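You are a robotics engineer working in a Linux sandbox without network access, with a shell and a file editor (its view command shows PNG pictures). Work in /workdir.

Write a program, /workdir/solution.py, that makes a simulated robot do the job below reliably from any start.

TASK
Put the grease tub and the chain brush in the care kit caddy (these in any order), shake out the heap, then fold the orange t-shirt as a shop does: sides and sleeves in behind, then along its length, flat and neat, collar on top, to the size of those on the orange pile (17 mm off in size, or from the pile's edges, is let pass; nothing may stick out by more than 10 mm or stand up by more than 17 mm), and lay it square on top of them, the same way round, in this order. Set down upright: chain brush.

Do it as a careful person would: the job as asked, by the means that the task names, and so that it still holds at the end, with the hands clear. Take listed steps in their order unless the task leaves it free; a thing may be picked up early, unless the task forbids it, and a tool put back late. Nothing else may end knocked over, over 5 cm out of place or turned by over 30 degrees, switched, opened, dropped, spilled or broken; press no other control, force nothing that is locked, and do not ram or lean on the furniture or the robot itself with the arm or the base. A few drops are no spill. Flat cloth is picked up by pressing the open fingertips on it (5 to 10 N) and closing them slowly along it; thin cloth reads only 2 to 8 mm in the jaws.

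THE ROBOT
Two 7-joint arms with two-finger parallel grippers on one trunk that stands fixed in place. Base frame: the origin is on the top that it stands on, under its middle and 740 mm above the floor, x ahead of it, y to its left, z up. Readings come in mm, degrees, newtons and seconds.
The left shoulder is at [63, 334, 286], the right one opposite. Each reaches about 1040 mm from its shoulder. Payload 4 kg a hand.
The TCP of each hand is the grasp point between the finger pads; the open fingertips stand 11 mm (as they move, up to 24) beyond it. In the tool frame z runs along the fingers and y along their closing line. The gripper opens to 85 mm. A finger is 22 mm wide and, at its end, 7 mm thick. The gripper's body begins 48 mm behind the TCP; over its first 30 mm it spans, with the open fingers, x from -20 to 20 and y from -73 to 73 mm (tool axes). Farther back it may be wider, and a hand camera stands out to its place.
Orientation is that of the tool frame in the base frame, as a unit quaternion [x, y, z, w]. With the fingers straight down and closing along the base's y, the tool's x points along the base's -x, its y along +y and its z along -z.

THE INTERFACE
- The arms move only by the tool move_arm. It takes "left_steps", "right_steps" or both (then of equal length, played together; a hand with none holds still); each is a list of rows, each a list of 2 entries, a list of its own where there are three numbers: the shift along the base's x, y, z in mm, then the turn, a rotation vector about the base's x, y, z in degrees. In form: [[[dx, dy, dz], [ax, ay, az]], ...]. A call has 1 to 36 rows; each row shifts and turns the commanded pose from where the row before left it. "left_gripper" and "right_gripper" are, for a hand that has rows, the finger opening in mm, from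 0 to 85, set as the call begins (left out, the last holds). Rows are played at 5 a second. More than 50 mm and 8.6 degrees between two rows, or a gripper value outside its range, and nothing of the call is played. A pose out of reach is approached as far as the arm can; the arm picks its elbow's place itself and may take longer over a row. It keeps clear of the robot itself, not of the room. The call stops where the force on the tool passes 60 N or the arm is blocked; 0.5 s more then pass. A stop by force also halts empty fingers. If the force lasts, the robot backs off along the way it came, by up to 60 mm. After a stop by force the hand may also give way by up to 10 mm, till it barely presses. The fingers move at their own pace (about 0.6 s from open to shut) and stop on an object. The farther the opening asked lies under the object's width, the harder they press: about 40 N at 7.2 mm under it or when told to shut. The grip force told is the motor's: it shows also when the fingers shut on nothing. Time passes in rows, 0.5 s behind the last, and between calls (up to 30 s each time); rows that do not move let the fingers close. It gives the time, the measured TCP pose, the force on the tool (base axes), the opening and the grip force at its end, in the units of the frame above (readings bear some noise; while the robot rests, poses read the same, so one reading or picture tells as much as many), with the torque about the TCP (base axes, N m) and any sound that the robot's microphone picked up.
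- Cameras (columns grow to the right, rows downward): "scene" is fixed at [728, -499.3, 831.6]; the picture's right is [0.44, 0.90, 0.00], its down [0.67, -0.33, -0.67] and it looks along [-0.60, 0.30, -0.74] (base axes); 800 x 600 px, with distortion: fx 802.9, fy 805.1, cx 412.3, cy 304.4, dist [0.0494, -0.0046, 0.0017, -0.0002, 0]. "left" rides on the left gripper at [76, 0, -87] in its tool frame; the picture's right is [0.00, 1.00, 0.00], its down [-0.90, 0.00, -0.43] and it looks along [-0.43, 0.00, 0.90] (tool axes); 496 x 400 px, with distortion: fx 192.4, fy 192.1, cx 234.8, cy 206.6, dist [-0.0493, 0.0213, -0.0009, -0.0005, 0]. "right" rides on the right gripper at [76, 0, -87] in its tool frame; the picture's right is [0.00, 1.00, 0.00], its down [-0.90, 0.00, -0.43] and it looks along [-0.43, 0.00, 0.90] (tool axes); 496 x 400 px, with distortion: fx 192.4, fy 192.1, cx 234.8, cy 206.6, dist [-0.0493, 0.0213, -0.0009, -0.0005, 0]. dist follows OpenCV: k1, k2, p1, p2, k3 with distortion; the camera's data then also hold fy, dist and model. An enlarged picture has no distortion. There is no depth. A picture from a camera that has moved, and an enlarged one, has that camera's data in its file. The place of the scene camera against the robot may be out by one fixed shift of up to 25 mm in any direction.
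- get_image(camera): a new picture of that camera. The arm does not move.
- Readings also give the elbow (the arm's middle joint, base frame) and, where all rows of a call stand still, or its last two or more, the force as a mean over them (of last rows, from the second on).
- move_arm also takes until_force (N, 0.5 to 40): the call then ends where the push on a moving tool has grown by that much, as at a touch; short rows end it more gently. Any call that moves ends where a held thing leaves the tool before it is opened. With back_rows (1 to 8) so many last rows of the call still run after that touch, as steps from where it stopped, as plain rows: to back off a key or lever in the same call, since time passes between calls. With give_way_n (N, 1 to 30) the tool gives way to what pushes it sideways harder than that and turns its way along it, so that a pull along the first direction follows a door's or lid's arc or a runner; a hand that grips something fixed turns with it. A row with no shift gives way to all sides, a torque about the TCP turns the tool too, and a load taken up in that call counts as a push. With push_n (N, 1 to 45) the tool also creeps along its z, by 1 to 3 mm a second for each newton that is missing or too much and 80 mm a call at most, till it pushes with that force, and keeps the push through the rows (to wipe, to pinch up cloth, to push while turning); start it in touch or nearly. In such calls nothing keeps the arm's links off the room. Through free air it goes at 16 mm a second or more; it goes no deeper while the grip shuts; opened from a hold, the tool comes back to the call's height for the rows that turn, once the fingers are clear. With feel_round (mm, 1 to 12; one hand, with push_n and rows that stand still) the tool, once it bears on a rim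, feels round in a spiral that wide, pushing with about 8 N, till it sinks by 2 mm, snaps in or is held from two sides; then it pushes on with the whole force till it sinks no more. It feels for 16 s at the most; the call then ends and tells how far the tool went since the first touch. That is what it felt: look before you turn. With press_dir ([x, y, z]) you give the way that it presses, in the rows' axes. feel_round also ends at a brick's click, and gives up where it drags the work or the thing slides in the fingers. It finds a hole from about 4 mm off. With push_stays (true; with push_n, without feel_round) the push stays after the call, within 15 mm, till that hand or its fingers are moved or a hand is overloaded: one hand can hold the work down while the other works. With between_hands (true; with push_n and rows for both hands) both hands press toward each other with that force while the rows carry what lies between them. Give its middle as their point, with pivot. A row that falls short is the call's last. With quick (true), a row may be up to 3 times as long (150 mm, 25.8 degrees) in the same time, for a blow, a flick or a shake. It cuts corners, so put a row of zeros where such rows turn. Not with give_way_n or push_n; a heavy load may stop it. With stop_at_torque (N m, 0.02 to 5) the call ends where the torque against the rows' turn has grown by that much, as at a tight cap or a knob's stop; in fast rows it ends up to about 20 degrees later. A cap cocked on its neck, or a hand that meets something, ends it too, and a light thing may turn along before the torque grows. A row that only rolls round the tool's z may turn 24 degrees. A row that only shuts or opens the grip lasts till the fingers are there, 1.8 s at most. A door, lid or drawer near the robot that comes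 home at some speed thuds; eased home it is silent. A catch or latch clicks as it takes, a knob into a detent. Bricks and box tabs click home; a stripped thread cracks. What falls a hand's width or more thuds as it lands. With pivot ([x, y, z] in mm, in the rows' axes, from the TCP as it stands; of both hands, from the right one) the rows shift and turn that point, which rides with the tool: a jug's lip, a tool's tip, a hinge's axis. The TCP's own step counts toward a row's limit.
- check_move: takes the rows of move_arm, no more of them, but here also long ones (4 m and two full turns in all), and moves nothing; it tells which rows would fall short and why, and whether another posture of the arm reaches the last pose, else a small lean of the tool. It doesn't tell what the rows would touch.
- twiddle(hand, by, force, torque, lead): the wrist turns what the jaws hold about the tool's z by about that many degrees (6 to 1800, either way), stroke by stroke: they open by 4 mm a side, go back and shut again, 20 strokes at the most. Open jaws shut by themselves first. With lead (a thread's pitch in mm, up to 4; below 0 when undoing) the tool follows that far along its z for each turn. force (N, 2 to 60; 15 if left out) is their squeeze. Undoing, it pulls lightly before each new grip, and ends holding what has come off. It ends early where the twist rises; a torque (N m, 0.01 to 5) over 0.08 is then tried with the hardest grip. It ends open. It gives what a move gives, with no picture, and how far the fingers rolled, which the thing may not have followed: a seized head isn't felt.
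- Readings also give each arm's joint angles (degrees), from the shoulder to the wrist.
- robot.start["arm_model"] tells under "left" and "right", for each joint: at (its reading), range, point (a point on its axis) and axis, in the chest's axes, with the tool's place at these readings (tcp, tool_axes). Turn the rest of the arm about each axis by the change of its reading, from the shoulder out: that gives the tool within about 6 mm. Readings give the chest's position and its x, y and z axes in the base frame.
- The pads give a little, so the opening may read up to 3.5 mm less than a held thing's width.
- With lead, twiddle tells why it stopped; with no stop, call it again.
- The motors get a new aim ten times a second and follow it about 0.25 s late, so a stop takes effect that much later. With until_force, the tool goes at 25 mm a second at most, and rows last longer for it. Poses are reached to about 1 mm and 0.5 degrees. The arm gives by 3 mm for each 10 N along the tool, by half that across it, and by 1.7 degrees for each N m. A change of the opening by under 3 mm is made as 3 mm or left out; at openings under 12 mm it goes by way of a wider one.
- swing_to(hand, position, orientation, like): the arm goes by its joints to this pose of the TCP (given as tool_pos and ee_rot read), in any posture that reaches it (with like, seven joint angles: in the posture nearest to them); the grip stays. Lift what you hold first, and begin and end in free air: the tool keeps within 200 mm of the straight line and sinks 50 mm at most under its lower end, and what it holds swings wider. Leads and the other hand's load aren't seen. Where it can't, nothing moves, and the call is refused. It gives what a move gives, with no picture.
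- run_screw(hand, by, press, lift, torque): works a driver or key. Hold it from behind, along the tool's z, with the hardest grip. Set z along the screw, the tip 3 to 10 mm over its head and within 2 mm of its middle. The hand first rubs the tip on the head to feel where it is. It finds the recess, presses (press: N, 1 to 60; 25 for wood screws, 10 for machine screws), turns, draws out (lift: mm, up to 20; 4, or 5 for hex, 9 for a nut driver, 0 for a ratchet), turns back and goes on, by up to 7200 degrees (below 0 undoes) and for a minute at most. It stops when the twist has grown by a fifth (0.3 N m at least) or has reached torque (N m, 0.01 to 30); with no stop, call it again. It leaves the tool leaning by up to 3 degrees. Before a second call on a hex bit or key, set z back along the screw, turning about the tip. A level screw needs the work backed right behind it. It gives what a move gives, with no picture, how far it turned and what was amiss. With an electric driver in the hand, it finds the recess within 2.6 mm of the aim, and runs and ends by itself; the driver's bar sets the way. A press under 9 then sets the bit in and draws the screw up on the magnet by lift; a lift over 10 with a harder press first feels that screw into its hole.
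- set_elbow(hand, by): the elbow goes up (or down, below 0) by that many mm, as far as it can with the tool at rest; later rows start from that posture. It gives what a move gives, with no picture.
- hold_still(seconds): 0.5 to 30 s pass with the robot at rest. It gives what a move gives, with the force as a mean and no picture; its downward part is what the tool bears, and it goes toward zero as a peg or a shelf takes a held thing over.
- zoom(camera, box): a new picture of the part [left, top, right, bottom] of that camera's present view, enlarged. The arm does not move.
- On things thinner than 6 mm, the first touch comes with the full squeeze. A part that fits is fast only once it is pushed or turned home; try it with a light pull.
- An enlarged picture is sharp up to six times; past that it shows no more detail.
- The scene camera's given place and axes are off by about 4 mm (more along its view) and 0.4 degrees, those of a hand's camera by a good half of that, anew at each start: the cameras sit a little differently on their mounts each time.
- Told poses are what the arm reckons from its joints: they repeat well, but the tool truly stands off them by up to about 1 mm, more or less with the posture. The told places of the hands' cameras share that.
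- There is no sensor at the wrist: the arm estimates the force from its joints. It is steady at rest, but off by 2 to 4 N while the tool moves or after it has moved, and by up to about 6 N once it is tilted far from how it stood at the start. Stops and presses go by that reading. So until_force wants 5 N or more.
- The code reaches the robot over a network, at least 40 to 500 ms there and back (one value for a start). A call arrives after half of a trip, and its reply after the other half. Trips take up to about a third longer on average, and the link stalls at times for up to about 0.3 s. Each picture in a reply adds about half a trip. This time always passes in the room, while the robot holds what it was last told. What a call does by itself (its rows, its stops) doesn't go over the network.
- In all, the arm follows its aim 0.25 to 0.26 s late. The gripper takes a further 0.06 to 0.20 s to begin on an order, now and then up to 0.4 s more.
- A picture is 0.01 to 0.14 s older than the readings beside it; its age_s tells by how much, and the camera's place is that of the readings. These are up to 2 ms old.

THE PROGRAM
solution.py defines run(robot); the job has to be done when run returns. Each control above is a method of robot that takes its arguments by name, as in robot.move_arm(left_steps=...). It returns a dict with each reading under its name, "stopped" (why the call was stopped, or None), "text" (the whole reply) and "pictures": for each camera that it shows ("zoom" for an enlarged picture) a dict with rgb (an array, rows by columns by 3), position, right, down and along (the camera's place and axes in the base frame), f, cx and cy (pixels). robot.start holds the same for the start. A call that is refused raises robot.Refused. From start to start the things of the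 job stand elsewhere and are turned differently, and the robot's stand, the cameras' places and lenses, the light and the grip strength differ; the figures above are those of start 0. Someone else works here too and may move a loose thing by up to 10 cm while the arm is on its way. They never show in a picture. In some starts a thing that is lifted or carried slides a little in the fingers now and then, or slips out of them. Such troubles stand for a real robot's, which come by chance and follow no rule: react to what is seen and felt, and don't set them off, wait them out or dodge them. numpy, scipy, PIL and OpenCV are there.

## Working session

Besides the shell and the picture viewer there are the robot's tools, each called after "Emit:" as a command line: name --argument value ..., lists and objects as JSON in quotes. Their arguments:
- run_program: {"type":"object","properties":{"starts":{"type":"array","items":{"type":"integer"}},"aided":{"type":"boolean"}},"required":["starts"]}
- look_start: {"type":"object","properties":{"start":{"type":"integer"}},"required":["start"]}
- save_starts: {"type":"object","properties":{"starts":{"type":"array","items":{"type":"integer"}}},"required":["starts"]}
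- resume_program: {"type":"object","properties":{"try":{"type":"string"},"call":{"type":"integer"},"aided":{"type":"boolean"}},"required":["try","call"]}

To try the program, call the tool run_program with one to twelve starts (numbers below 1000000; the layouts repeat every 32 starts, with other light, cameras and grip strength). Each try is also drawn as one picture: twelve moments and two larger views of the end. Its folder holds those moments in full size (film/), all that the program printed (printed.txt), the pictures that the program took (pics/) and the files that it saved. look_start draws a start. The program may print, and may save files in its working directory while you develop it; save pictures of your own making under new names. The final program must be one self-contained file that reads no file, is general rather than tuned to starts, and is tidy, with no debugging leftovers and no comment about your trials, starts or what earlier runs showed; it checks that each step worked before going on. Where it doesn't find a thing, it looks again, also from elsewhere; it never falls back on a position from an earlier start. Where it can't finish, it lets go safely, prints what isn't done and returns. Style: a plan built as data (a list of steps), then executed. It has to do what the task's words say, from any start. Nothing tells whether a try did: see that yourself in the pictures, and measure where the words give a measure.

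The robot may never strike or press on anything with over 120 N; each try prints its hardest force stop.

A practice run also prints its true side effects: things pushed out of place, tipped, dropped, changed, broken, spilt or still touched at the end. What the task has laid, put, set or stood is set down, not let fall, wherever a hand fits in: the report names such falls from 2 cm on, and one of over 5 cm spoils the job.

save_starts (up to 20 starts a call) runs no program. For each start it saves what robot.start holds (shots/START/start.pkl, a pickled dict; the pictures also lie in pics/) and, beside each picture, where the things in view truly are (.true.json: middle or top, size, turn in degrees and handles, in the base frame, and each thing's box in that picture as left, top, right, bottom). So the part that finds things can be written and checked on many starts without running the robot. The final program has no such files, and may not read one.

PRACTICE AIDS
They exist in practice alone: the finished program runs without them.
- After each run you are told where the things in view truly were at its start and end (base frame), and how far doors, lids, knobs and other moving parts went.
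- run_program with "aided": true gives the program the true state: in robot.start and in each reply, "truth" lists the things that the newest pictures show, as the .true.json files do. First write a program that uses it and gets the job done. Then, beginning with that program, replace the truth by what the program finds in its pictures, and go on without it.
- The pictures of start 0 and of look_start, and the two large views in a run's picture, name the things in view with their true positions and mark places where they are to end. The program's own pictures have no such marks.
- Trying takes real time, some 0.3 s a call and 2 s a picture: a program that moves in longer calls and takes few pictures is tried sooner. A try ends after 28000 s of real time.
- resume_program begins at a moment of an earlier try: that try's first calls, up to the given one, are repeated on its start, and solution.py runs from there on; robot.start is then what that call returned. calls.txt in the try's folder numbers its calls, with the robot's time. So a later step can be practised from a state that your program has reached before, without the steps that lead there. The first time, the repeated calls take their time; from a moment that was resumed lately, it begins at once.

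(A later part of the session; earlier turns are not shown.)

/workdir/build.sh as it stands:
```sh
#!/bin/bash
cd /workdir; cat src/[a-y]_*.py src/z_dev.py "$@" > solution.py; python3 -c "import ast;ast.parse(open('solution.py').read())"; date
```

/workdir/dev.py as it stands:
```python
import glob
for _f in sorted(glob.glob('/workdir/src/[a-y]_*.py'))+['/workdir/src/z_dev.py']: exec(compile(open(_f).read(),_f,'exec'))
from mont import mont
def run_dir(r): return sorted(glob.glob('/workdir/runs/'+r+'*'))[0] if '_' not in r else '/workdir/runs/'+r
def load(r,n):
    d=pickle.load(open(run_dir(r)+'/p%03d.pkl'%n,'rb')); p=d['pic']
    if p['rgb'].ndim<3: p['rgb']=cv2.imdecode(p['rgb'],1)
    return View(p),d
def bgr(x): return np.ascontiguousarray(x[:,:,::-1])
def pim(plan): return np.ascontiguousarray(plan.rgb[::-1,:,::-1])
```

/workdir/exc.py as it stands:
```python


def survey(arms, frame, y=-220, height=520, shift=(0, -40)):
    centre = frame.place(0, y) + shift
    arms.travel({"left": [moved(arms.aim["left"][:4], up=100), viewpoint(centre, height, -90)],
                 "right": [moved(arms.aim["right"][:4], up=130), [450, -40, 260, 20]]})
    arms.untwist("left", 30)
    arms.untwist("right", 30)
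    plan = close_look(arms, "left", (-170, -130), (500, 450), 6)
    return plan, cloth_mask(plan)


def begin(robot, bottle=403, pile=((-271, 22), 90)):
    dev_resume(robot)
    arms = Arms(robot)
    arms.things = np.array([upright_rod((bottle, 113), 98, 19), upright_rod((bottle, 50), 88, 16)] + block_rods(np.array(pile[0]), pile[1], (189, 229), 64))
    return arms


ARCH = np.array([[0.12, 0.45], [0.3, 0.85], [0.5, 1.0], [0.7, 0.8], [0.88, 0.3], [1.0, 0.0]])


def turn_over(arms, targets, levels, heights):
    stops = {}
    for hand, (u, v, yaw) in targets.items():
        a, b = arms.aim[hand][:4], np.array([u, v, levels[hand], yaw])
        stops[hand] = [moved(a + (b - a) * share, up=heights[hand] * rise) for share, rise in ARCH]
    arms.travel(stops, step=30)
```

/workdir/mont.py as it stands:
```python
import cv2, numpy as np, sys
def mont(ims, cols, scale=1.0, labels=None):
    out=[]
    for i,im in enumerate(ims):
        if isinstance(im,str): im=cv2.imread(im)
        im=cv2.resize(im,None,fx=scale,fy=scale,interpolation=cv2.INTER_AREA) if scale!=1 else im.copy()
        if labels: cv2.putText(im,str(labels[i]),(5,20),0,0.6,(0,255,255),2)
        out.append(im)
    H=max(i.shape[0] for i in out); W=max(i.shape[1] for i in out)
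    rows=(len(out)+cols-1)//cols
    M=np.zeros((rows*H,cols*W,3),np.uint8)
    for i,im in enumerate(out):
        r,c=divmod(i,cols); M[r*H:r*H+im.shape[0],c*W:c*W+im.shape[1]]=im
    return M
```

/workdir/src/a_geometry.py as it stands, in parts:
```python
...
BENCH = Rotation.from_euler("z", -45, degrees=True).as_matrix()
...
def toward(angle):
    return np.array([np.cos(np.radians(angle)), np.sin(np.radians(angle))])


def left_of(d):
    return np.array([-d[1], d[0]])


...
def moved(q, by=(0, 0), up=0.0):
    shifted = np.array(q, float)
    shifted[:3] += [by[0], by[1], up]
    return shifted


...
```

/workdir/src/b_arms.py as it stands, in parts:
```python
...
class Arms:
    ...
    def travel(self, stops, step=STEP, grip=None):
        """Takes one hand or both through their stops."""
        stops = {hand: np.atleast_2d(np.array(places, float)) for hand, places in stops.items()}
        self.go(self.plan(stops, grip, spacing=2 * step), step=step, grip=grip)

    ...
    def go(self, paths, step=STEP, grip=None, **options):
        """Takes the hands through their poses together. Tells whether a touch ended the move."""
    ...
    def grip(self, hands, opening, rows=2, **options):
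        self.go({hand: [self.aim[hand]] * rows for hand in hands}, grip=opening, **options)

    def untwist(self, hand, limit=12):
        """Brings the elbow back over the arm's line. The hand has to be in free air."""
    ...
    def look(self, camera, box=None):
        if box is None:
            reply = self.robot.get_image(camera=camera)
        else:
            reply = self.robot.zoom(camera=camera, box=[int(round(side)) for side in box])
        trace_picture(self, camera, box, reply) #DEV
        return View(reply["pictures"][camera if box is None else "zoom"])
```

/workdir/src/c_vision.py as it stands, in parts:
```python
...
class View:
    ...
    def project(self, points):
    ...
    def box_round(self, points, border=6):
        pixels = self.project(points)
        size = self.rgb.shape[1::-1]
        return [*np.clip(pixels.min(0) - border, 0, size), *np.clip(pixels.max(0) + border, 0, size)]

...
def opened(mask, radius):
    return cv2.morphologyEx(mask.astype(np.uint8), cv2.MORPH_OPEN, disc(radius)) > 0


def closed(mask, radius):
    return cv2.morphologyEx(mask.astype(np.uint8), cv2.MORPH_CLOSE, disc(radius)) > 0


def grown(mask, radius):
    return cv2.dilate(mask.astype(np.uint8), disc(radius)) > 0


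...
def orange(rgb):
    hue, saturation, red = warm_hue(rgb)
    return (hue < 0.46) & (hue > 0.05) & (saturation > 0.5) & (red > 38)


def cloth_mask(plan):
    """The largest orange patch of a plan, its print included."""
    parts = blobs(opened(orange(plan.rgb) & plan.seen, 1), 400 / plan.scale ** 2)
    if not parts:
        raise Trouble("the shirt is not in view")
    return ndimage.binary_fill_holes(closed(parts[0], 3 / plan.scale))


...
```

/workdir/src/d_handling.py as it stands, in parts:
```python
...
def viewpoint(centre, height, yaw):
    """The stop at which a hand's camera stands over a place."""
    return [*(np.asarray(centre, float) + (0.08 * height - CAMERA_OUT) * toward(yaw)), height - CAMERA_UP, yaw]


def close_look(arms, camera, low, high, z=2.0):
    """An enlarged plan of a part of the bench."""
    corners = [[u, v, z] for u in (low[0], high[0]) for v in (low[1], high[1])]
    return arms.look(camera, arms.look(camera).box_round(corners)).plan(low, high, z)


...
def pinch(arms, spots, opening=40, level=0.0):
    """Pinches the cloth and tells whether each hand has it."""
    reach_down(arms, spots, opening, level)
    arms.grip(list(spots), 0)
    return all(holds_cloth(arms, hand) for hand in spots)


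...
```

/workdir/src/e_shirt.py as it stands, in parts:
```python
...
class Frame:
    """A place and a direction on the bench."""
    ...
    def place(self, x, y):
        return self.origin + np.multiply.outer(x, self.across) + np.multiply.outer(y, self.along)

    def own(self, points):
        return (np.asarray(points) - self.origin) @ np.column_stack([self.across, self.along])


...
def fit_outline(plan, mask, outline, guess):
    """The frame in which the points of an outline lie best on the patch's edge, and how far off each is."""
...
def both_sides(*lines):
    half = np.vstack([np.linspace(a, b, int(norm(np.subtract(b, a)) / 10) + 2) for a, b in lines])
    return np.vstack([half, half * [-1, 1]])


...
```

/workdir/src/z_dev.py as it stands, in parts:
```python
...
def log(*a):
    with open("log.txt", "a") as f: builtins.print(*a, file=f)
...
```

View /workdir/v/a.png

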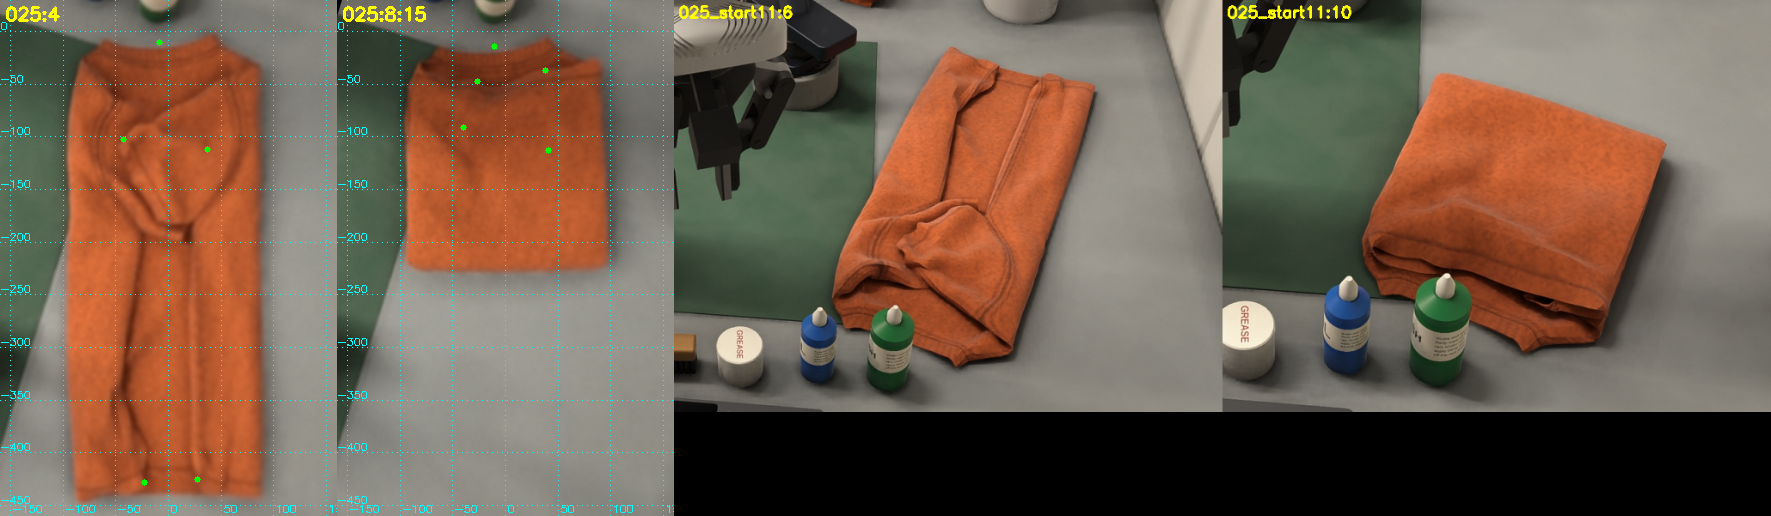

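```bash
cd /workdir && python3 - <<'EOF'
from dev import *
ims=[];lab=[]
for r in sorted(glob.glob('runs/018_*')):
    v,d=load(r[5:],1)
    ts=[t for t in d['truth'] if t['name'].startswith('folded')]
    ts.sort(key=lambda t:-t['centre'][2])
    t=ts[0]; F=Frame((BENCH.T@t['centre'])[:2],135+t['yaw'])
    X,Y=np.meshgrid(np.arange(-140,140,0.7),np.arange(150,-150,-0.7)); P=F.place(X,Y)
    px=v.project(np.dstack([P,np.full_like(X,60)])).astype(np.float32); im=bgr(cv2.remap(v.rgb,px[...,0],px[...,1],cv2.INTER_CUBIC))
    cv2.rectangle(im,(int((140-94.5)/.7),int((150-114.5)/.7)),(int((140+94.5)/.7),int((150+114.5)/.7)),(255,255,0),1)
    ims.append(im); lab.append(r.split('start')[1])
    print(r,[(np.round(F.own((BENCH.T@q['centre'])[:2])).tolist(),q['yaw']-t['yaw'],q['size'],q['foot_top_z']) for q in ts],F.origin.round(),F.angle)
cv2.imwrite('v/a.png',mont(ims,4,1,lab))
EOF
```

```text
runs/018_start0 [([0.0, 0.0], 0.0, [189.0, 229.0, 21.0], [42.0, 62.0]), ([-6.0, 10.0], 1.0, [189.0, 229.0, 21.0], [18.0, 43.0]), ([2.0, 3.0], -2.0, [189.0, 229.0, 21.0], [-2.0, 22.0])] [-376.   33.] 74.0
runs/018_start1 [([0.0, 0.0], 0.0, [189.0, 229.0, 21.0], [42.0, 62.0]), ([-8.0, 11.0], 1.0, [189.0, 229.0, 21.0], [18.0, 43.0]), ([-4.0, 4.0], -1.0, [189.0, 229.0, 21.0], [-2.0, 22.0])] [-190.  -76.] 81.0
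runs/018_start11 [([0.0, 0.0], 0.0, [189.0, 229.0, 21.0], [42.0, 62.0]), ([-8.0, 11.0], 1.0, [189.0, 229.0, 21.0], [18.0, 43.0]), ([0.0, 4.0], -2.0, [189.0, 229.0, 21.0], [-2.0, 22.0])] [-271.   22.] 76.0
runs/018_start15 [([0.0, 0.0], 0.0, [189.0, 229.0, 21.0], [42.0, 62.0]), ([-2.0, 12.0], 1.0, [189.0, 229.0, 21.0], [18.0, 43.0]), ([1.0, 4.0], -1.0, [189.0, 229.0, 21.0], [-2.0, 22.0])] [-301.  -33.] 89.0
runs/018_start2 [([0.0, 0.0], 0.0, [189.0, 229.0, 21.0], [42.0, 62.0]), ([0.0, 9.0], 2.0, [189.0, 229.0, 21.0], [18.0, 43.0]), ([7.0, 1.0], -1.0, [189.0, 229.0, 21.0], [-2.0, 22.0])] [-250.   30.] 65.0
runs/018_start30 [([0.0, 0.0], 0.0, [189.0, 229.0, 21.0], [42.0, 62.0]), ([-3.0, 10.0], 1.0, [189.0, 229.0, 21.0], [18.0, 43.0]), ([5.0, 5.0], -1.0, [189.0, 229.0, 21.0], [-2.0, 22.0])] [-272.  -25.] 108.0
runs/018_start4 [([0.0, 0.0], 0.0, [189.0, 229.0, 21.0], [42.0, 62.0]), ([0.0, 13.0], 1.0, [189.0, 229.0, 21.0], [18.0, 43.0]), ([3.0, 6.0], -2.0, [189.0, 229.0, 21.0], [-2.0, 22.0])] [-250.  -83.] 92.0
runs/018_start5 [([0.0, 0.0], 0.0, [189.0, 229.0, 21.0], [42.0, 62.0]), ([1.0, 13.0], 1.0, [189.0, 229.0, 21.0], [18.0, 43.0]), ([5.0, 7.0], -1.0, [189.0, 229.0, 21.0], [-2.0, 22.0])] [-225.  -69.] 92.0
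```

View /workdir/v/a.png

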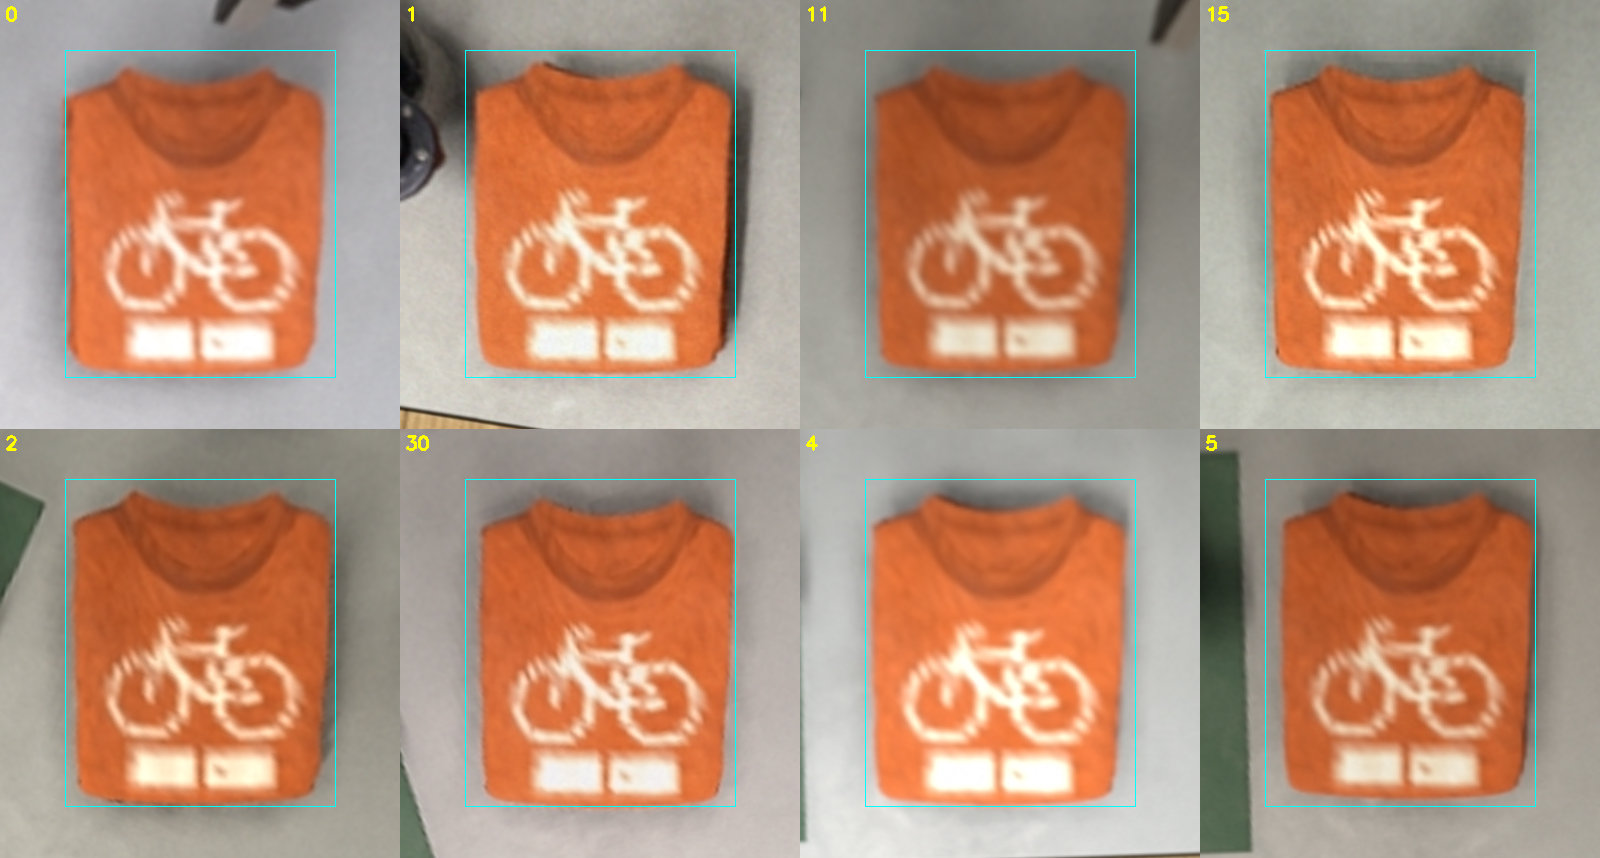

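```bash
cd /workdir && cat >> src/e_shirt.py <<'EOF'
FOLDED = both_sides([(89, -190), (89, -35)], [(0, -217), (65, -216)], [(66, -13), (82, -22)], [(0, -13), (25, -11)])
EOF
python3 - <<'EOF'
from dev import *
for r in sorted(glob.glob('runs/018_*')):
    v,d=load(r[5:],1)
    ts=[t for t in d['truth'] if t['name'].startswith('folded')]
    ts.sort(key=lambda t:-t['centre'][2])
    t=ts[0]; F=Frame((BENCH.T@t['centre'])[:2],135+t['yaw'])
    plan=v.plan((-560,-245),(-40,220),52); mask=cloth_mask(plan); c=plan.grid[mask].mean(0)
    best=min((fit_outline(plan,mask,FOLDED,Frame(c+113*toward(a),a)) for a in (60,90,120)),key=lambda f:np.abs(f[1]).mean())
    G,m=best
    print(r,F.own(G.origin).round(1),round(G.angle-F.angle,1),np.abs(m).mean().round(1),m[:16].mean().round(1),m[17:25].mean().round(1),m[25:28].mean().round(1),m[28:32].mean().round(1))
EOF
cat > ex7.py <<'EOF'


def run(robot):
    arms = begin(robot)
    frame = Frame((377, 132), -16.6)
    pile = Frame(np.array([-271, 22]) + 106 * toward(76), 76)
    plan = close_look(arms, "left", (-170, -130), (500, 450), 15)
    mask = cloth_mask(plan)
    own = frame.own(plan.grid[opened(mask, 3)])
    middle = own[:, 0].mean()
    edge = np.percentile(own[abs(own[:, 0] - middle) < 15, 1], 0.3)
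    log("middle", middle, edge, np.percentile(own[own[:, 1] < -180, 0], [0.5, 99.5]))
    spot = frame.place(middle, edge + 15)
    yaw = frame.angle - 90
    arms.things = arms.things[:2]
    arms.travel({"left": [*spot, 120, yaw], "right": [470, 60, 200, -20]})
    log(pinch(arms, {"left": (*spot, yaw)}, 50, 1))
    arms.travel({"left": [[*frame.place(middle, y), z, yaw] for y, z in ((-190, 70), (-130, 170), (-100, 250), (-130, 300))]}, step=30)
    def shots():
        q = arms.aim["left"]
        arms.look("scene", arms.look("scene").box_round([[q[0] + a, q[1] + b, z] for a in (-110, 110) for b in (-110, 110) for z in (50, q[2])]))
        arms.look("left")
    shots()
    end_yaw = pile.angle - 270
    arms.travel({"left": [[100, 220, 320, -115], [-50, 170, 320, -140], [-170, 110, 320, -170], [*pile.place(0, 5), 310, end_yaw]]}, step=30)
    arms.grip(["left"], 0, rows=4)
    shots()
    path = [(5, 275), (-5, 258), (-55, 225), (-115, 180), (-165, 130), (-197, 90), (-207, 68)]
    arms.travel({"left": [[*pile.place(0, y), z, end_yaw] for y, z in path[:3]]}, step=15)
    shots()
    arms.travel({"left": [[*pile.place(0, y), z, end_yaw] for y, z in path[3:]]}, step=20)
    shots()
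    arms.grip(["left"], 50)
    centre = pile.place(0, -110)
    arms.travel({"left": [moved(arms.aim["left"][:4], up=80), viewpoint(centre, 450, -120)]})
    close_look(arms, "left", centre - 170, centre + 170, 75)
    scene = arms.look("scene")
    arms.look("scene", scene.box_round([[*(centre + [a, b]), z] for a in (-130, 130) for b in (-130, 130) for z in (0, 100)]))
EOF
./build.sh exc.py ex7.py; tail -3 runs/025_start11/calls.txt
```

```text
runs/018_start0 [ -1.4 106.7] 0.3 1.3 -0.4 0.3 2.4 0.8
runs/018_start1 [  1.8 107.8] 0.3 2.2 1.4 1.8 4.1 2.7
runs/018_start11 [  1.2 108.5] -0.1 1.5 -2.2 0.7 2.1 0.7
runs/018_start15 [ -1.  107.6] 0.5 1.8 -1.7 1.4 3.1 1.6
runs/018_start2 [  2.9 108. ] 0.8 2.5 0.6 2.0 6.4 3.6
runs/018_start30 [  5.3 104.1] 1.0 1.6 -1.5 1.1 3.2 1.5
runs/018_start4 [ -1.1 105.4] 0.6 1.9 -1.8 1.7 2.5 2.1
runs/018_start5 [  5.  109.2] 0.6 1.5 -1.4 1.2 2.1 1.6
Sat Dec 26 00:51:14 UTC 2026
76 183.0 s zoom
77 183.4 s get_image
78 183.8 s zoom
```

Emit:
resume_program --try "025_start11" --call 78 --aided true

```text
start 11: the program ran to its end; ended at 220 s after 28 calls; force stops 0; side effects: none; picture: runs/026_start11/film.png
truly, at the start (base frame, mm): grease tub middle [276.0, -302.0, 19.0], turned -38.0 degrees; care kit caddy top [304.0, -471.0, 4.0], turned -45.0 degrees; chain brush middle [229.0, -352.0, 18.0], turned -41.0 degrees; orange t-shirt middle [322.0, 13.0, 22.0], its own corners (two of the hem, then the upper outer ends) [[267.0, 25.0, 3.0], [329.0, 16.0, 2.0], [311.0, -56.0, 1.0], [356.0, 132.0, 2.0]], the middle of its top edge [380.0, 14.0, 2.0], 22% lying open; wash bottle middle [364.0, -206.0, 49.0], turned -45.0 degrees; oil bottle middle [320.0, -250.0, 44.0], turned -45.0 degrees; care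 kit caddy middle [335.0, -440.0, 11.0], turned -45.0 degrees; yellow polishing cloth middle [517.0, -225.0, 16.0], its own corners [[541.0, -240.0, 1.0], [476.0, -301.0, 1.0], [583.0, -285.0, 48.0], [618.0, -147.0, 1.0]], 27% lying open; bottle cap middle [178.0, -392.0, 10.0], turned -45.0 degrees; bottle cap middle [144.0, -426.0, 10.0], turned -45.0 degrees
truly, at the end (base frame, mm): grease tub middle [276.0, -302.0, 19.0], turned -38.0 degrees; care kit caddy top [304.0, -471.0, 4.0], turned -45.0 degrees; chain brush middle [229.0, -352.0, 18.0], turned -41.0 degrees; orange t-shirt middle [-209.0, 183.0, 79.0], its own corners (two of the hem, then the upper outer ends) [[-176.0, 272.0, 66.0], [-125.0, 190.0, 69.0], [-193.0, 240.0, 94.0], [-162.0, 154.0, 84.0]], the middle of its top edge [-103.0, 247.0, 78.0], 27% lying open; oil bottle middle [320.0, -250.0, 44.0], turned -45.0 degrees; wash bottle middle [364.0, -206.0, 49.0], turned -45.0 degrees; care kit caddy middle [335.0, -440.0, 11.0], turned -45.0 degrees; yellow polishing cloth middle [517.0, -225.0, 16.0], its own corners [[541.0, -240.0, 1.0], [476.0, -301.0, 1.0], [583.0, -285.0, 48.0], [618.0, -147.0, 1.0]], 27% lying open; bottle cap middle [178.0, -392.0, 10.0], turned -45.0 degrees; folded orange t-shirt middle [-176.0, 207.0, 52.0], turned -59.0 degrees; folded orange t-shirt middle [-163.0, 206.0, 31.0], turned -58.0 degrees; bottle cap middle [144.0, -426.0, 10.0], turned -45.0 degrees; folded orange t-shirt middle [-173.0, 209.0, 10.0], turned -61.0 degrees
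```

```bash
cd /workdir; cut -c1-150 runs/026*/log.txt | grep -v "pic.*t  \|pic.*scene  "; cat > pilev.py <<'EOF'
"pilev.py run:n ... : plan in the true pile frame; other pics as run:n:raw"
from dev import *
import sys
ims=[];lab=[]
for a in sys.argv[1:]:
    r,n,*k=a.split(':'); v,d=load(r,int(n))
    if k and k[0]=='raw':
        im=bgr(v.rgb); s=430/max(im.shape[:2]); im=cv2.resize(im,None,fx=s,fy=s,interpolation=cv2.INTER_AREA); im=np.pad(im,((0,430-im.shape[0]),(0,430-im.shape[1]),(0,0)))
    else:
        ts=[]
        for m in range(int(n),0,-1):
            ts+=[t for t in load(r,m)[1]['truth'] or [] if t['name'].startswith('folded') and t['centre'][2]>45]
            if ts: break
        t=ts[0]; F=Frame((BENCH.T@t['centre'])[:2],135+t['yaw'])
        X,Y=np.meshgrid(np.arange(430)*.7-150,150-np.arange(430)*.7); P=F.place(-X,Y)
        px=v.project(np.dstack([P,np.full_like(X,float(k[0]) if k else 76)])).astype(np.float32); im=bgr(cv2.remap(v.rgb,px[...,0],px[...,1],cv2.INTER_CUBIC))
        cv2.rectangle(im,(int((150-92)/.7),int((150-108)/.7)),(int((150+92)/.7),int((150+114)/.7)),(255,255,0),1)
    ims.append(im); lab.append(a)
cv2.imwrite('v/a.png',mont(ims,4,1,lab))
EOF
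python3 pilev.py 026:4:raw 026:7:raw 026:8:raw 026:10:raw 026:11:raw 026:14:raw 026:16 026:18:raw
```

```text
#2 pic 2 left zoom [[325, 122, 4], [354, 181, 16], [279, 122, 10], [282, 206, 10], [361, 128, 2]] open 0.27 top 41.0
middle 3.1916224362845496 -225.5535314158946 [-89.21670458  98.99892089]
#3 l  6 r  2 t187.4 [175, 195, 120, -106, 0, 0] e1.1 F [2, 0, 3] gap 29.9  sw12 q7 78 
#3 r  6 r  2 t187.4 [470, 59, 200, -20, 0, 0] e1.2 F [1, -2, 2] gap 30.4  sw-2 q7 -73 
#4 l  5 r  5 t189.1 [179, 194, 3, -107, 1, 0] e3.9 F [-1, -1, 9] gap 51.2  sw11 q7 69 
#5 l  2 r 15 t191.4 [179, 194, 5, -107, 1, 0] e5.8 F [0, -1, 12] gap 6.5  sw11 q7 68 
True
#6 l 14 r 21 t195.2 [254, 173, 300, -107, 0, 0] e1.2 F [1, 0, -2] gap 6.5  sw14 q7 83 
#8 pic 4 scene zoom [[269, 126, 138], [291, 204, 138], [255, 134, 189], [281, 211, 208], [236, 182, 105]] open 0.1 top 329.0
#10 l 22 r 25 t201.6 [-243, 131, 310, -194, 0, 4] e1.2 F [1, -1, 1] gap 6.0  sw-61 q7 143 
#11 l  4 r  5 t203.1 [-243, 131, 310, -194, 0, 4] e1.4 F [1, -2, 0] gap 6.0  sw-60 q7 143 
#13 pic 7 scene zoom [[-288, 124, 135], [-216, 103, 140], [-279, 142, 197], [-206, 109, 212], [-231, 168, 116]] open 0.1 top 338.0
#15 l 10 r 12 t207.0 [-258, 72, 225, -194, 0, 0] e0.6 F [1, 2, 1] gap 6.0  sw-56 q7 143 TIGHT {'wall': (5, 4)}
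#17 pic 10 scene zoom [[-305, 98, 64], [-220, 60, 65], [-290, 86, 111], [-218, 51, 128], [-236, 130, 61]] open 0.12 top 253.0
#19 l 14 r 23 t211.7 [-295, -75, 70, -194, 0, 0] e2.3 F [0, 3, 8] gap 6.0  sw-54 q7 148 
#21 pic 13 scene zoom [[-315, 65, 69], [-224, 45, 71], [-307, 30, 94], [-226, -8, 83], [-249, 100, 79]] open 0.23 top 114.0
#23 l  2 r 15 t215.3 [-295, -76, 72, -194, 0, 0] e3.8 F [1, 0, -1] gap 49.7  sw-54 q7 148 
#24 l 11 r  9 t218.2 [-252, 52, 337, -120, 0, 0] e1.9 F [0, -1, 0] gap 49.9  sw-75 q7 79 
#26 pic 16 left zoom [[-317, 68, 66], [-223, 46, 69], [-306, 33, 94], [-223, -6, 84], [-247, 102, 78]] open 0.27 top 107.0
#28 pic 18 scene zoom [[-317, 68, 66], [-223, 46, 69], [-306, 33, 94], [-223, -6, 84], [-247, 102, 78]] open 0.27 top 107.0
```

View /workdir/v/a.png

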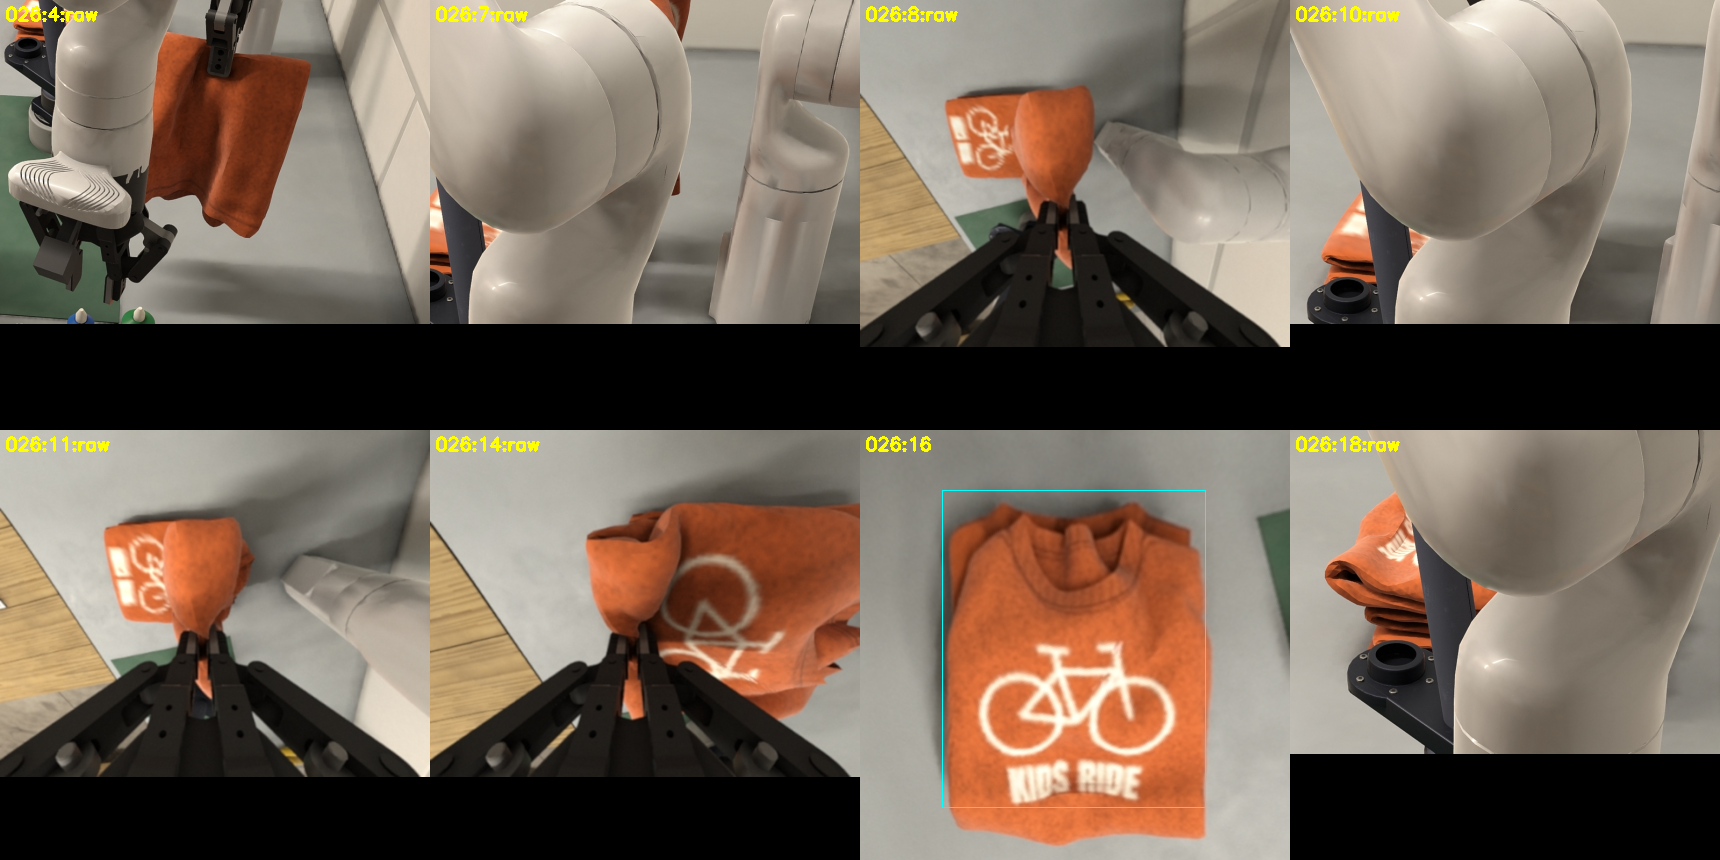

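```bash
cd /workdir && cat >> src/c_vision.py <<'EOF'


def relief(views, points, levels, window=7):
    """The height at each of a grid of places: the level at which the views agree best."""
    def grain(view, z):
        pixels = view.project(np.dstack([points, np.full(points.shape[:2], z)])).astype(np.float32)
        grey = np.log(cv2.remap(view.rgb, pixels[..., 0], pixels[..., 1], cv2.INTER_LINEAR).sum(2) + 30.0)
        detail = ndimage.gaussian_filter(grey, 0.8) - ndimage.gaussian_filter(grey, 3.5)
        return detail / np.sqrt(ndimage.gaussian_filter(detail ** 2, window / 2) + 1e-6)

    scores = []
    for z in levels:
        first, *others = [grain(view, z) for view in views]
        scores.append(ndimage.gaussian_filter(first * sum(others), window))
    scores = ndimage.gaussian_filter1d(scores, 1, axis=0)
    return ndimage.median_filter(np.asarray(levels)[np.argmax(scores, 0)], 7)
EOF
cat >> exc.py <<'EOF'


def stereo(arms, centre, z, yaw, hand="left"):
    views = []
    for side in (0, -1, 1):
        arms.travel({hand: viewpoint(centre + side * 70 * left_of(toward(yaw)), z + 330, yaw)})
        corners = [[*(centre + [a, b]), z] for a in (-140, 140) for b in (-140, 140)]
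        views.append(arms.look(hand, arms.look(hand).box_round(corners)))
    return views
EOF
cat > hm.py <<'EOF'
"hm.py 'u,v,angle' z0 run:n,n,n ... : relief about a centre"
from dev import *
import sys
ims=[];lab=[]
for a in sys.argv[3:]:
    r,ns=a.split(':'); vs=[load(r,int(n))[0] for n in ns.split(',')]; z0=float(sys.argv[2])
    if sys.argv[1]=='pile':
        t=[t for t in load(r,int(ns.split(',')[0]))[1]['truth'] if t['name'].startswith('folded') and t['centre'][2]>45][0]; F=Frame((BENCH.T@t['centre'])[:2],135+t['yaw'])
    else: u,v_,ang=eval(sys.argv[1]); F=Frame((u,v_),ang)
    X,Y=np.meshgrid(np.arange(-130,130,1.),np.arange(150,-150,-1.)); P=F.place(-X,Y)
    t0=time.time(); H=relief(vs,P,np.arange(z0-4,z0+62,1.5))
    px=vs[0].project(np.dstack([P,ndimage.gaussian_filter(H,3)])).astype(np.float32); rgb=cv2.remap(vs[0].rgb,px[...,0],px[...,1],cv2.INTER_CUBIC)
    m=ndimage.binary_fill_holes(closed(orange(rgb),4)); inner=~grown(~m,8)
    print(a,'%.1fs'%(time.time()-t0),'pct 5,25,50,75,95,99.5',np.percentile(H[inner]-z0,[5,25,50,75,95,99.5]).round(0))
    c=cv2.applyColorMap(np.clip((H-z0)*255/50,0,255).astype(np.uint8),cv2.COLORMAP_TURBO); c[~m]//=4
    for im in (bgr(rgb),c):
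        im=cv2.resize(im,None,fx=1.5,fy=1.5); cv2.rectangle(im,(int((130-92)*1.5),int((150-108)*1.5)),(int((130+92)*1.5),int((150+114)*1.5)),(255,255,255),1); ims.append(im); lab.append(a)
    for y in range(45,280,30):
        for x in range(50,220,32): cv2.putText(ims[-1],'%d'%(H[y,x]-z0),(int(x*1.5)-7,int(y*1.5)+4),0,0.4,(0,0,0),1)
cv2.imwrite('v/a.png',mont(ims,min(4,len(ims)),1,lab))
EOF
cat > ex8.py <<'EOF'


def run(robot):
    arms = begin(robot)
    arms.things = arms.things[:2]
    pile = Frame(np.array([-271, 22]) + 106 * toward(76), 76)
    centre = pile.place(0, -115)
    arms.travel({"left": viewpoint(centre + [0, -30], 410, -120)})
    arms.untwist("left")
    stereo(arms, centre, 80, -120)
    for x, y in ((0, -215), (0, -160), (0, -100), (0, -40)):
        yaw = pile.angle - 180
        arms.travel({"left": [*pile.place(x, y), 125, yaw]}, grip=80)
        arms.go({"left": [moved(arms.aim["left"], up=-57)]}, step=20)
        arms.travel({"left": [*pile.place(x, y), 125, yaw]})
    stereo(arms, centre, 80, -120)
EOF
./build.sh exc.py ex8.py; tail -1 runs/026_start11/calls.txt
```

```text
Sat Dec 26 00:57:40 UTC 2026
106 219.5 s zoom
```

Emit:
resume_program --try "026_start11" --call 106 --aided true

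```text
start 11: the program ran to its end; ended at 250 s after 32 calls; force stops 0; side effects: none; picture: runs/027_start11/film.png
truly, at the start (base frame, mm): grease tub middle [276.0, -302.0, 19.0], turned -38.0 degrees; care kit caddy top [304.0, -471.0, 4.0], turned -45.0 degrees; chain brush middle [229.0, -352.0, 18.0], turned -41.0 degrees; orange t-shirt middle [322.0, 13.0, 22.0], its own corners (two of the hem, then the upper outer ends) [[267.0, 25.0, 3.0], [329.0, 16.0, 2.0], [311.0, -56.0, 1.0], [356.0, 132.0, 2.0]], the middle of its top edge [380.0, 14.0, 2.0], 22% lying open; wash bottle middle [364.0, -206.0, 49.0], turned -45.0 degrees; oil bottle middle [320.0, -250.0, 44.0], turned -45.0 degrees; care kit caddy middle [335.0, -440.0, 11.0], turned -45.0 degrees; yellow polishing cloth middle [517.0, -225.0, 16.0], its own corners [[541.0, -240.0, 1.0], [476.0, -301.0, 1.0], [583.0, -285.0, 48.0], [618.0, -147.0, 1.0]], 27% lying open; bottle cap middle [178.0, -392.0, 10.0], turned -45.0 degrees; bottle cap middle [144.0, -426.0, 10.0], turned -45.0 degrees
truly, at the end (base frame, mm): grease tub middle [276.0, -302.0, 19.0], turned -38.0 degrees; care kit caddy top [304.0, -471.0, 4.0], turned -45.0 degrees; chain brush middle [229.0, -352.0, 18.0], turned -41.0 degrees; orange t-shirt middle [-209.0, 183.0, 76.0], its own corners (two of the hem, then the upper outer ends) [[-176.0, 276.0, 64.0], [-122.0, 190.0, 66.0], [-192.0, 241.0, 83.0], [-161.0, 155.0, 82.0]], the middle of its top edge [-99.0, 244.0, 76.0], 28% lying open; oil bottle middle [320.0, -250.0, 44.0], turned -45.0 degrees; wash bottle middle [364.0, -206.0, 49.0], turned -45.0 degrees; care kit caddy middle [335.0, -440.0, 11.0], turned -45.0 degrees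; yellow polishing cloth middle [517.0, -225.0, 16.0], its own corners [[541.0, -240.0, 1.0], [476.0, -301.0, 1.0], [583.0, -285.0, 48.0], [618.0, -147.0, 1.0]], 27% lying open; folded orange t-shirt middle [-176.0, 207.0, 52.0], turned -59.0 degrees; folded orange t-shirt middle [-163.0, 206.0, 31.0], turned -58.0 degrees; bottle cap middle [178.0, -392.0, 10.0], turned -45.0 degrees; bottle cap middle [144.0, -426.0, 10.0], turned -45.0 degrees
```

```bash
cd /workdir; cut -c1-150 runs/027*/log.txt | grep -v "pic.*t  \|pic.*scene  "; python3 hm.py pile 62 027:2,4,6 027:8,10,12
```

```text
#1 l  2 r146 t220.7 [-252, 21, 299, -120, 0, 0] e0.7 F [0, 0, 1] gap 49.7  sw-71 q7 79 
#2 untwist left [ 34. -44. -55. 108. -35. 100.  79.] [ 27. -51. -50. 108. -38. 107.  89.] 222.2 [ 0.5  0.7 -0.6  0.1 -0.1  0.5] time_s: 222.2
#3 l  1 r  1 t223.1 [-252, 50, 299, -120, 0, 0] e1.1 F [-1, -2, -1] gap 49.7  sw-79 q7 85 
#5 pic 2 left zoom [[-317, 68, 66], [-223, 46, 69], [-306, 33, 94], [-223, -6, 84], [-247, 102, 78]] open 0.27 top 107.0
#6 l  2 r  1 t224.9 [-312, 87, 298, -120, 0, 0] e1.1 F [2, -1, 1] gap 49.7  sw-81 q7 70 
#8 pic 4 left zoom [[-317, 68, 66], [-223, 46, 69], [-306, 33, 94], [-223, -6, 84], [-247, 102, 78]] open 0.27 top 107.0
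#9 l  4 r  1 t227.2 [-190, 15, 300, -120, 0, 0] e1.1 F [0, 0, 0] gap 49.7  sw-52 q7 78 
#11 pic 6 left zoom [[-317, 68, 66], [-223, 46, 69], [-306, 33, 94], [-223, -6, 84], [-247, 102, 78]] open 0.27 top 107.0
#12 l  6 r  1 t229.8 [-297, -84, 125, -104, 0, 0] e0.6 F [1, 1, 2] gap 79.6  sw-67 q7 59 
#13 l  3 r  4 t231.2 [-297, -83, 68, -104, 0, 0] e0.6 F [0, 0, 2] gap 80.1  sw-66 q7 63 
#14 l  2 r  6 t232.4 [-298, -84, 125, -104, 0, 0] e0.7 F [1, 1, 0] gap 79.6  sw-67 q7 59 
#15 l  2 r  1 t233.6 [-284, -29, 125, -104, 0, 0] e1.2 F [1, -3, 0] gap 79.6  sw-65 q7 64 
#16 l  3 r  4 t235.1 [-283, -30, 68, -104, 0, 0] e0.7 F [0, -1, 2] gap 80.1  sw-65 q7 69 
#17 l  2 r  6 t236.2 [-284, -31, 125, -104, 0, 0] e0.6 F [1, 0, -1] gap 80.1  sw-65 q7 63 
#18 l  2 r  1 t237.3 [-270, 28, 125, -104, 0, 0] e0.8 F [1, -2, 0] gap 79.6  sw-65 q7 68 
#19 l  3 r  4 t238.6 [-269, 28, 68, -104, 0, 0] e0.7 F [0, 0, 3] gap 80.1  sw-64 q7 75 
#20 l  2 r  6 t239.8 [-270, 28, 125, -104, 0, 0] e0.6 F [1, -1, 0] gap 80.1  sw-64 q7 68 
#21 l  2 r  1 t240.9 [-256, 85, 124, -104, 0, 0] e1.1 F [1, -1, 1] gap 79.6  sw-65 q7 72 
   > left hand out of reach, approached as far as the arm can: row 3 (row 3: joint 4 at its end (1 is at the shoulder); short by 5.0 mm and 0.0 degree
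#22 l  3 r  3 t242.4 [-255, 85, 74, -104, 0, 0] e5.5 F [0, 0, -1] gap 80.1  sw-52 q7 73 TIGHT {'joints': (-6, 3)}
#23 l  2 r  3 t243.5 [-255, 86, 130, -104, 0, 0] e4.5 F [0, -1, -1] gap 80.1  sw-53 q7 62 TIGHT {'joints': (-5, 0)}
#24 l  4 r  1 t245.0 [-251, 50, 302, -120, 0, 0] e2.6 F [0, 0, -1] gap 79.6  sw-50 q7 61 
#26 pic 8 left zoom [[-320, 71, 64], [-221, 48, 66], [-306, 35, 83], [-223, -4, 82], [-243, 103, 76]] open 0.28 top 99.0
#27 l  2 r  1 t246.8 [-312, 86, 301, -120, 0, 0] e1.7 F [1, -1, 2] gap 79.6  sw-65 q7 56 
#29 pic 10 left zoom [[-320, 71, 64], [-221, 48, 66], [-306, 35, 83], [-223, -4, 82], [-243, 103, 76]] open 0.28 top 99.0
#30 l  4 r  2 t249.8 [-191, 16, 298, -120, 0, 0] e0.6 F [0, 0, 0] gap 79.6  sw-34 q7 62 
#32 pic 12 left zoom [[-320, 71, 64], [-221, 48, 66], [-306, 35, 83], [-223, -4, 82], [-243, 103, 76]] open 0.28 top 99.0
027:2,4,6 1.2s pct 5,25,50,75,95,99.5 [ 6. 18. 28. 32. 38. 40.]
027:8,10,12 1.0s pct 5,25,50,75,95,99.5 [ 6. 16. 23. 28. 30. 34.]
```

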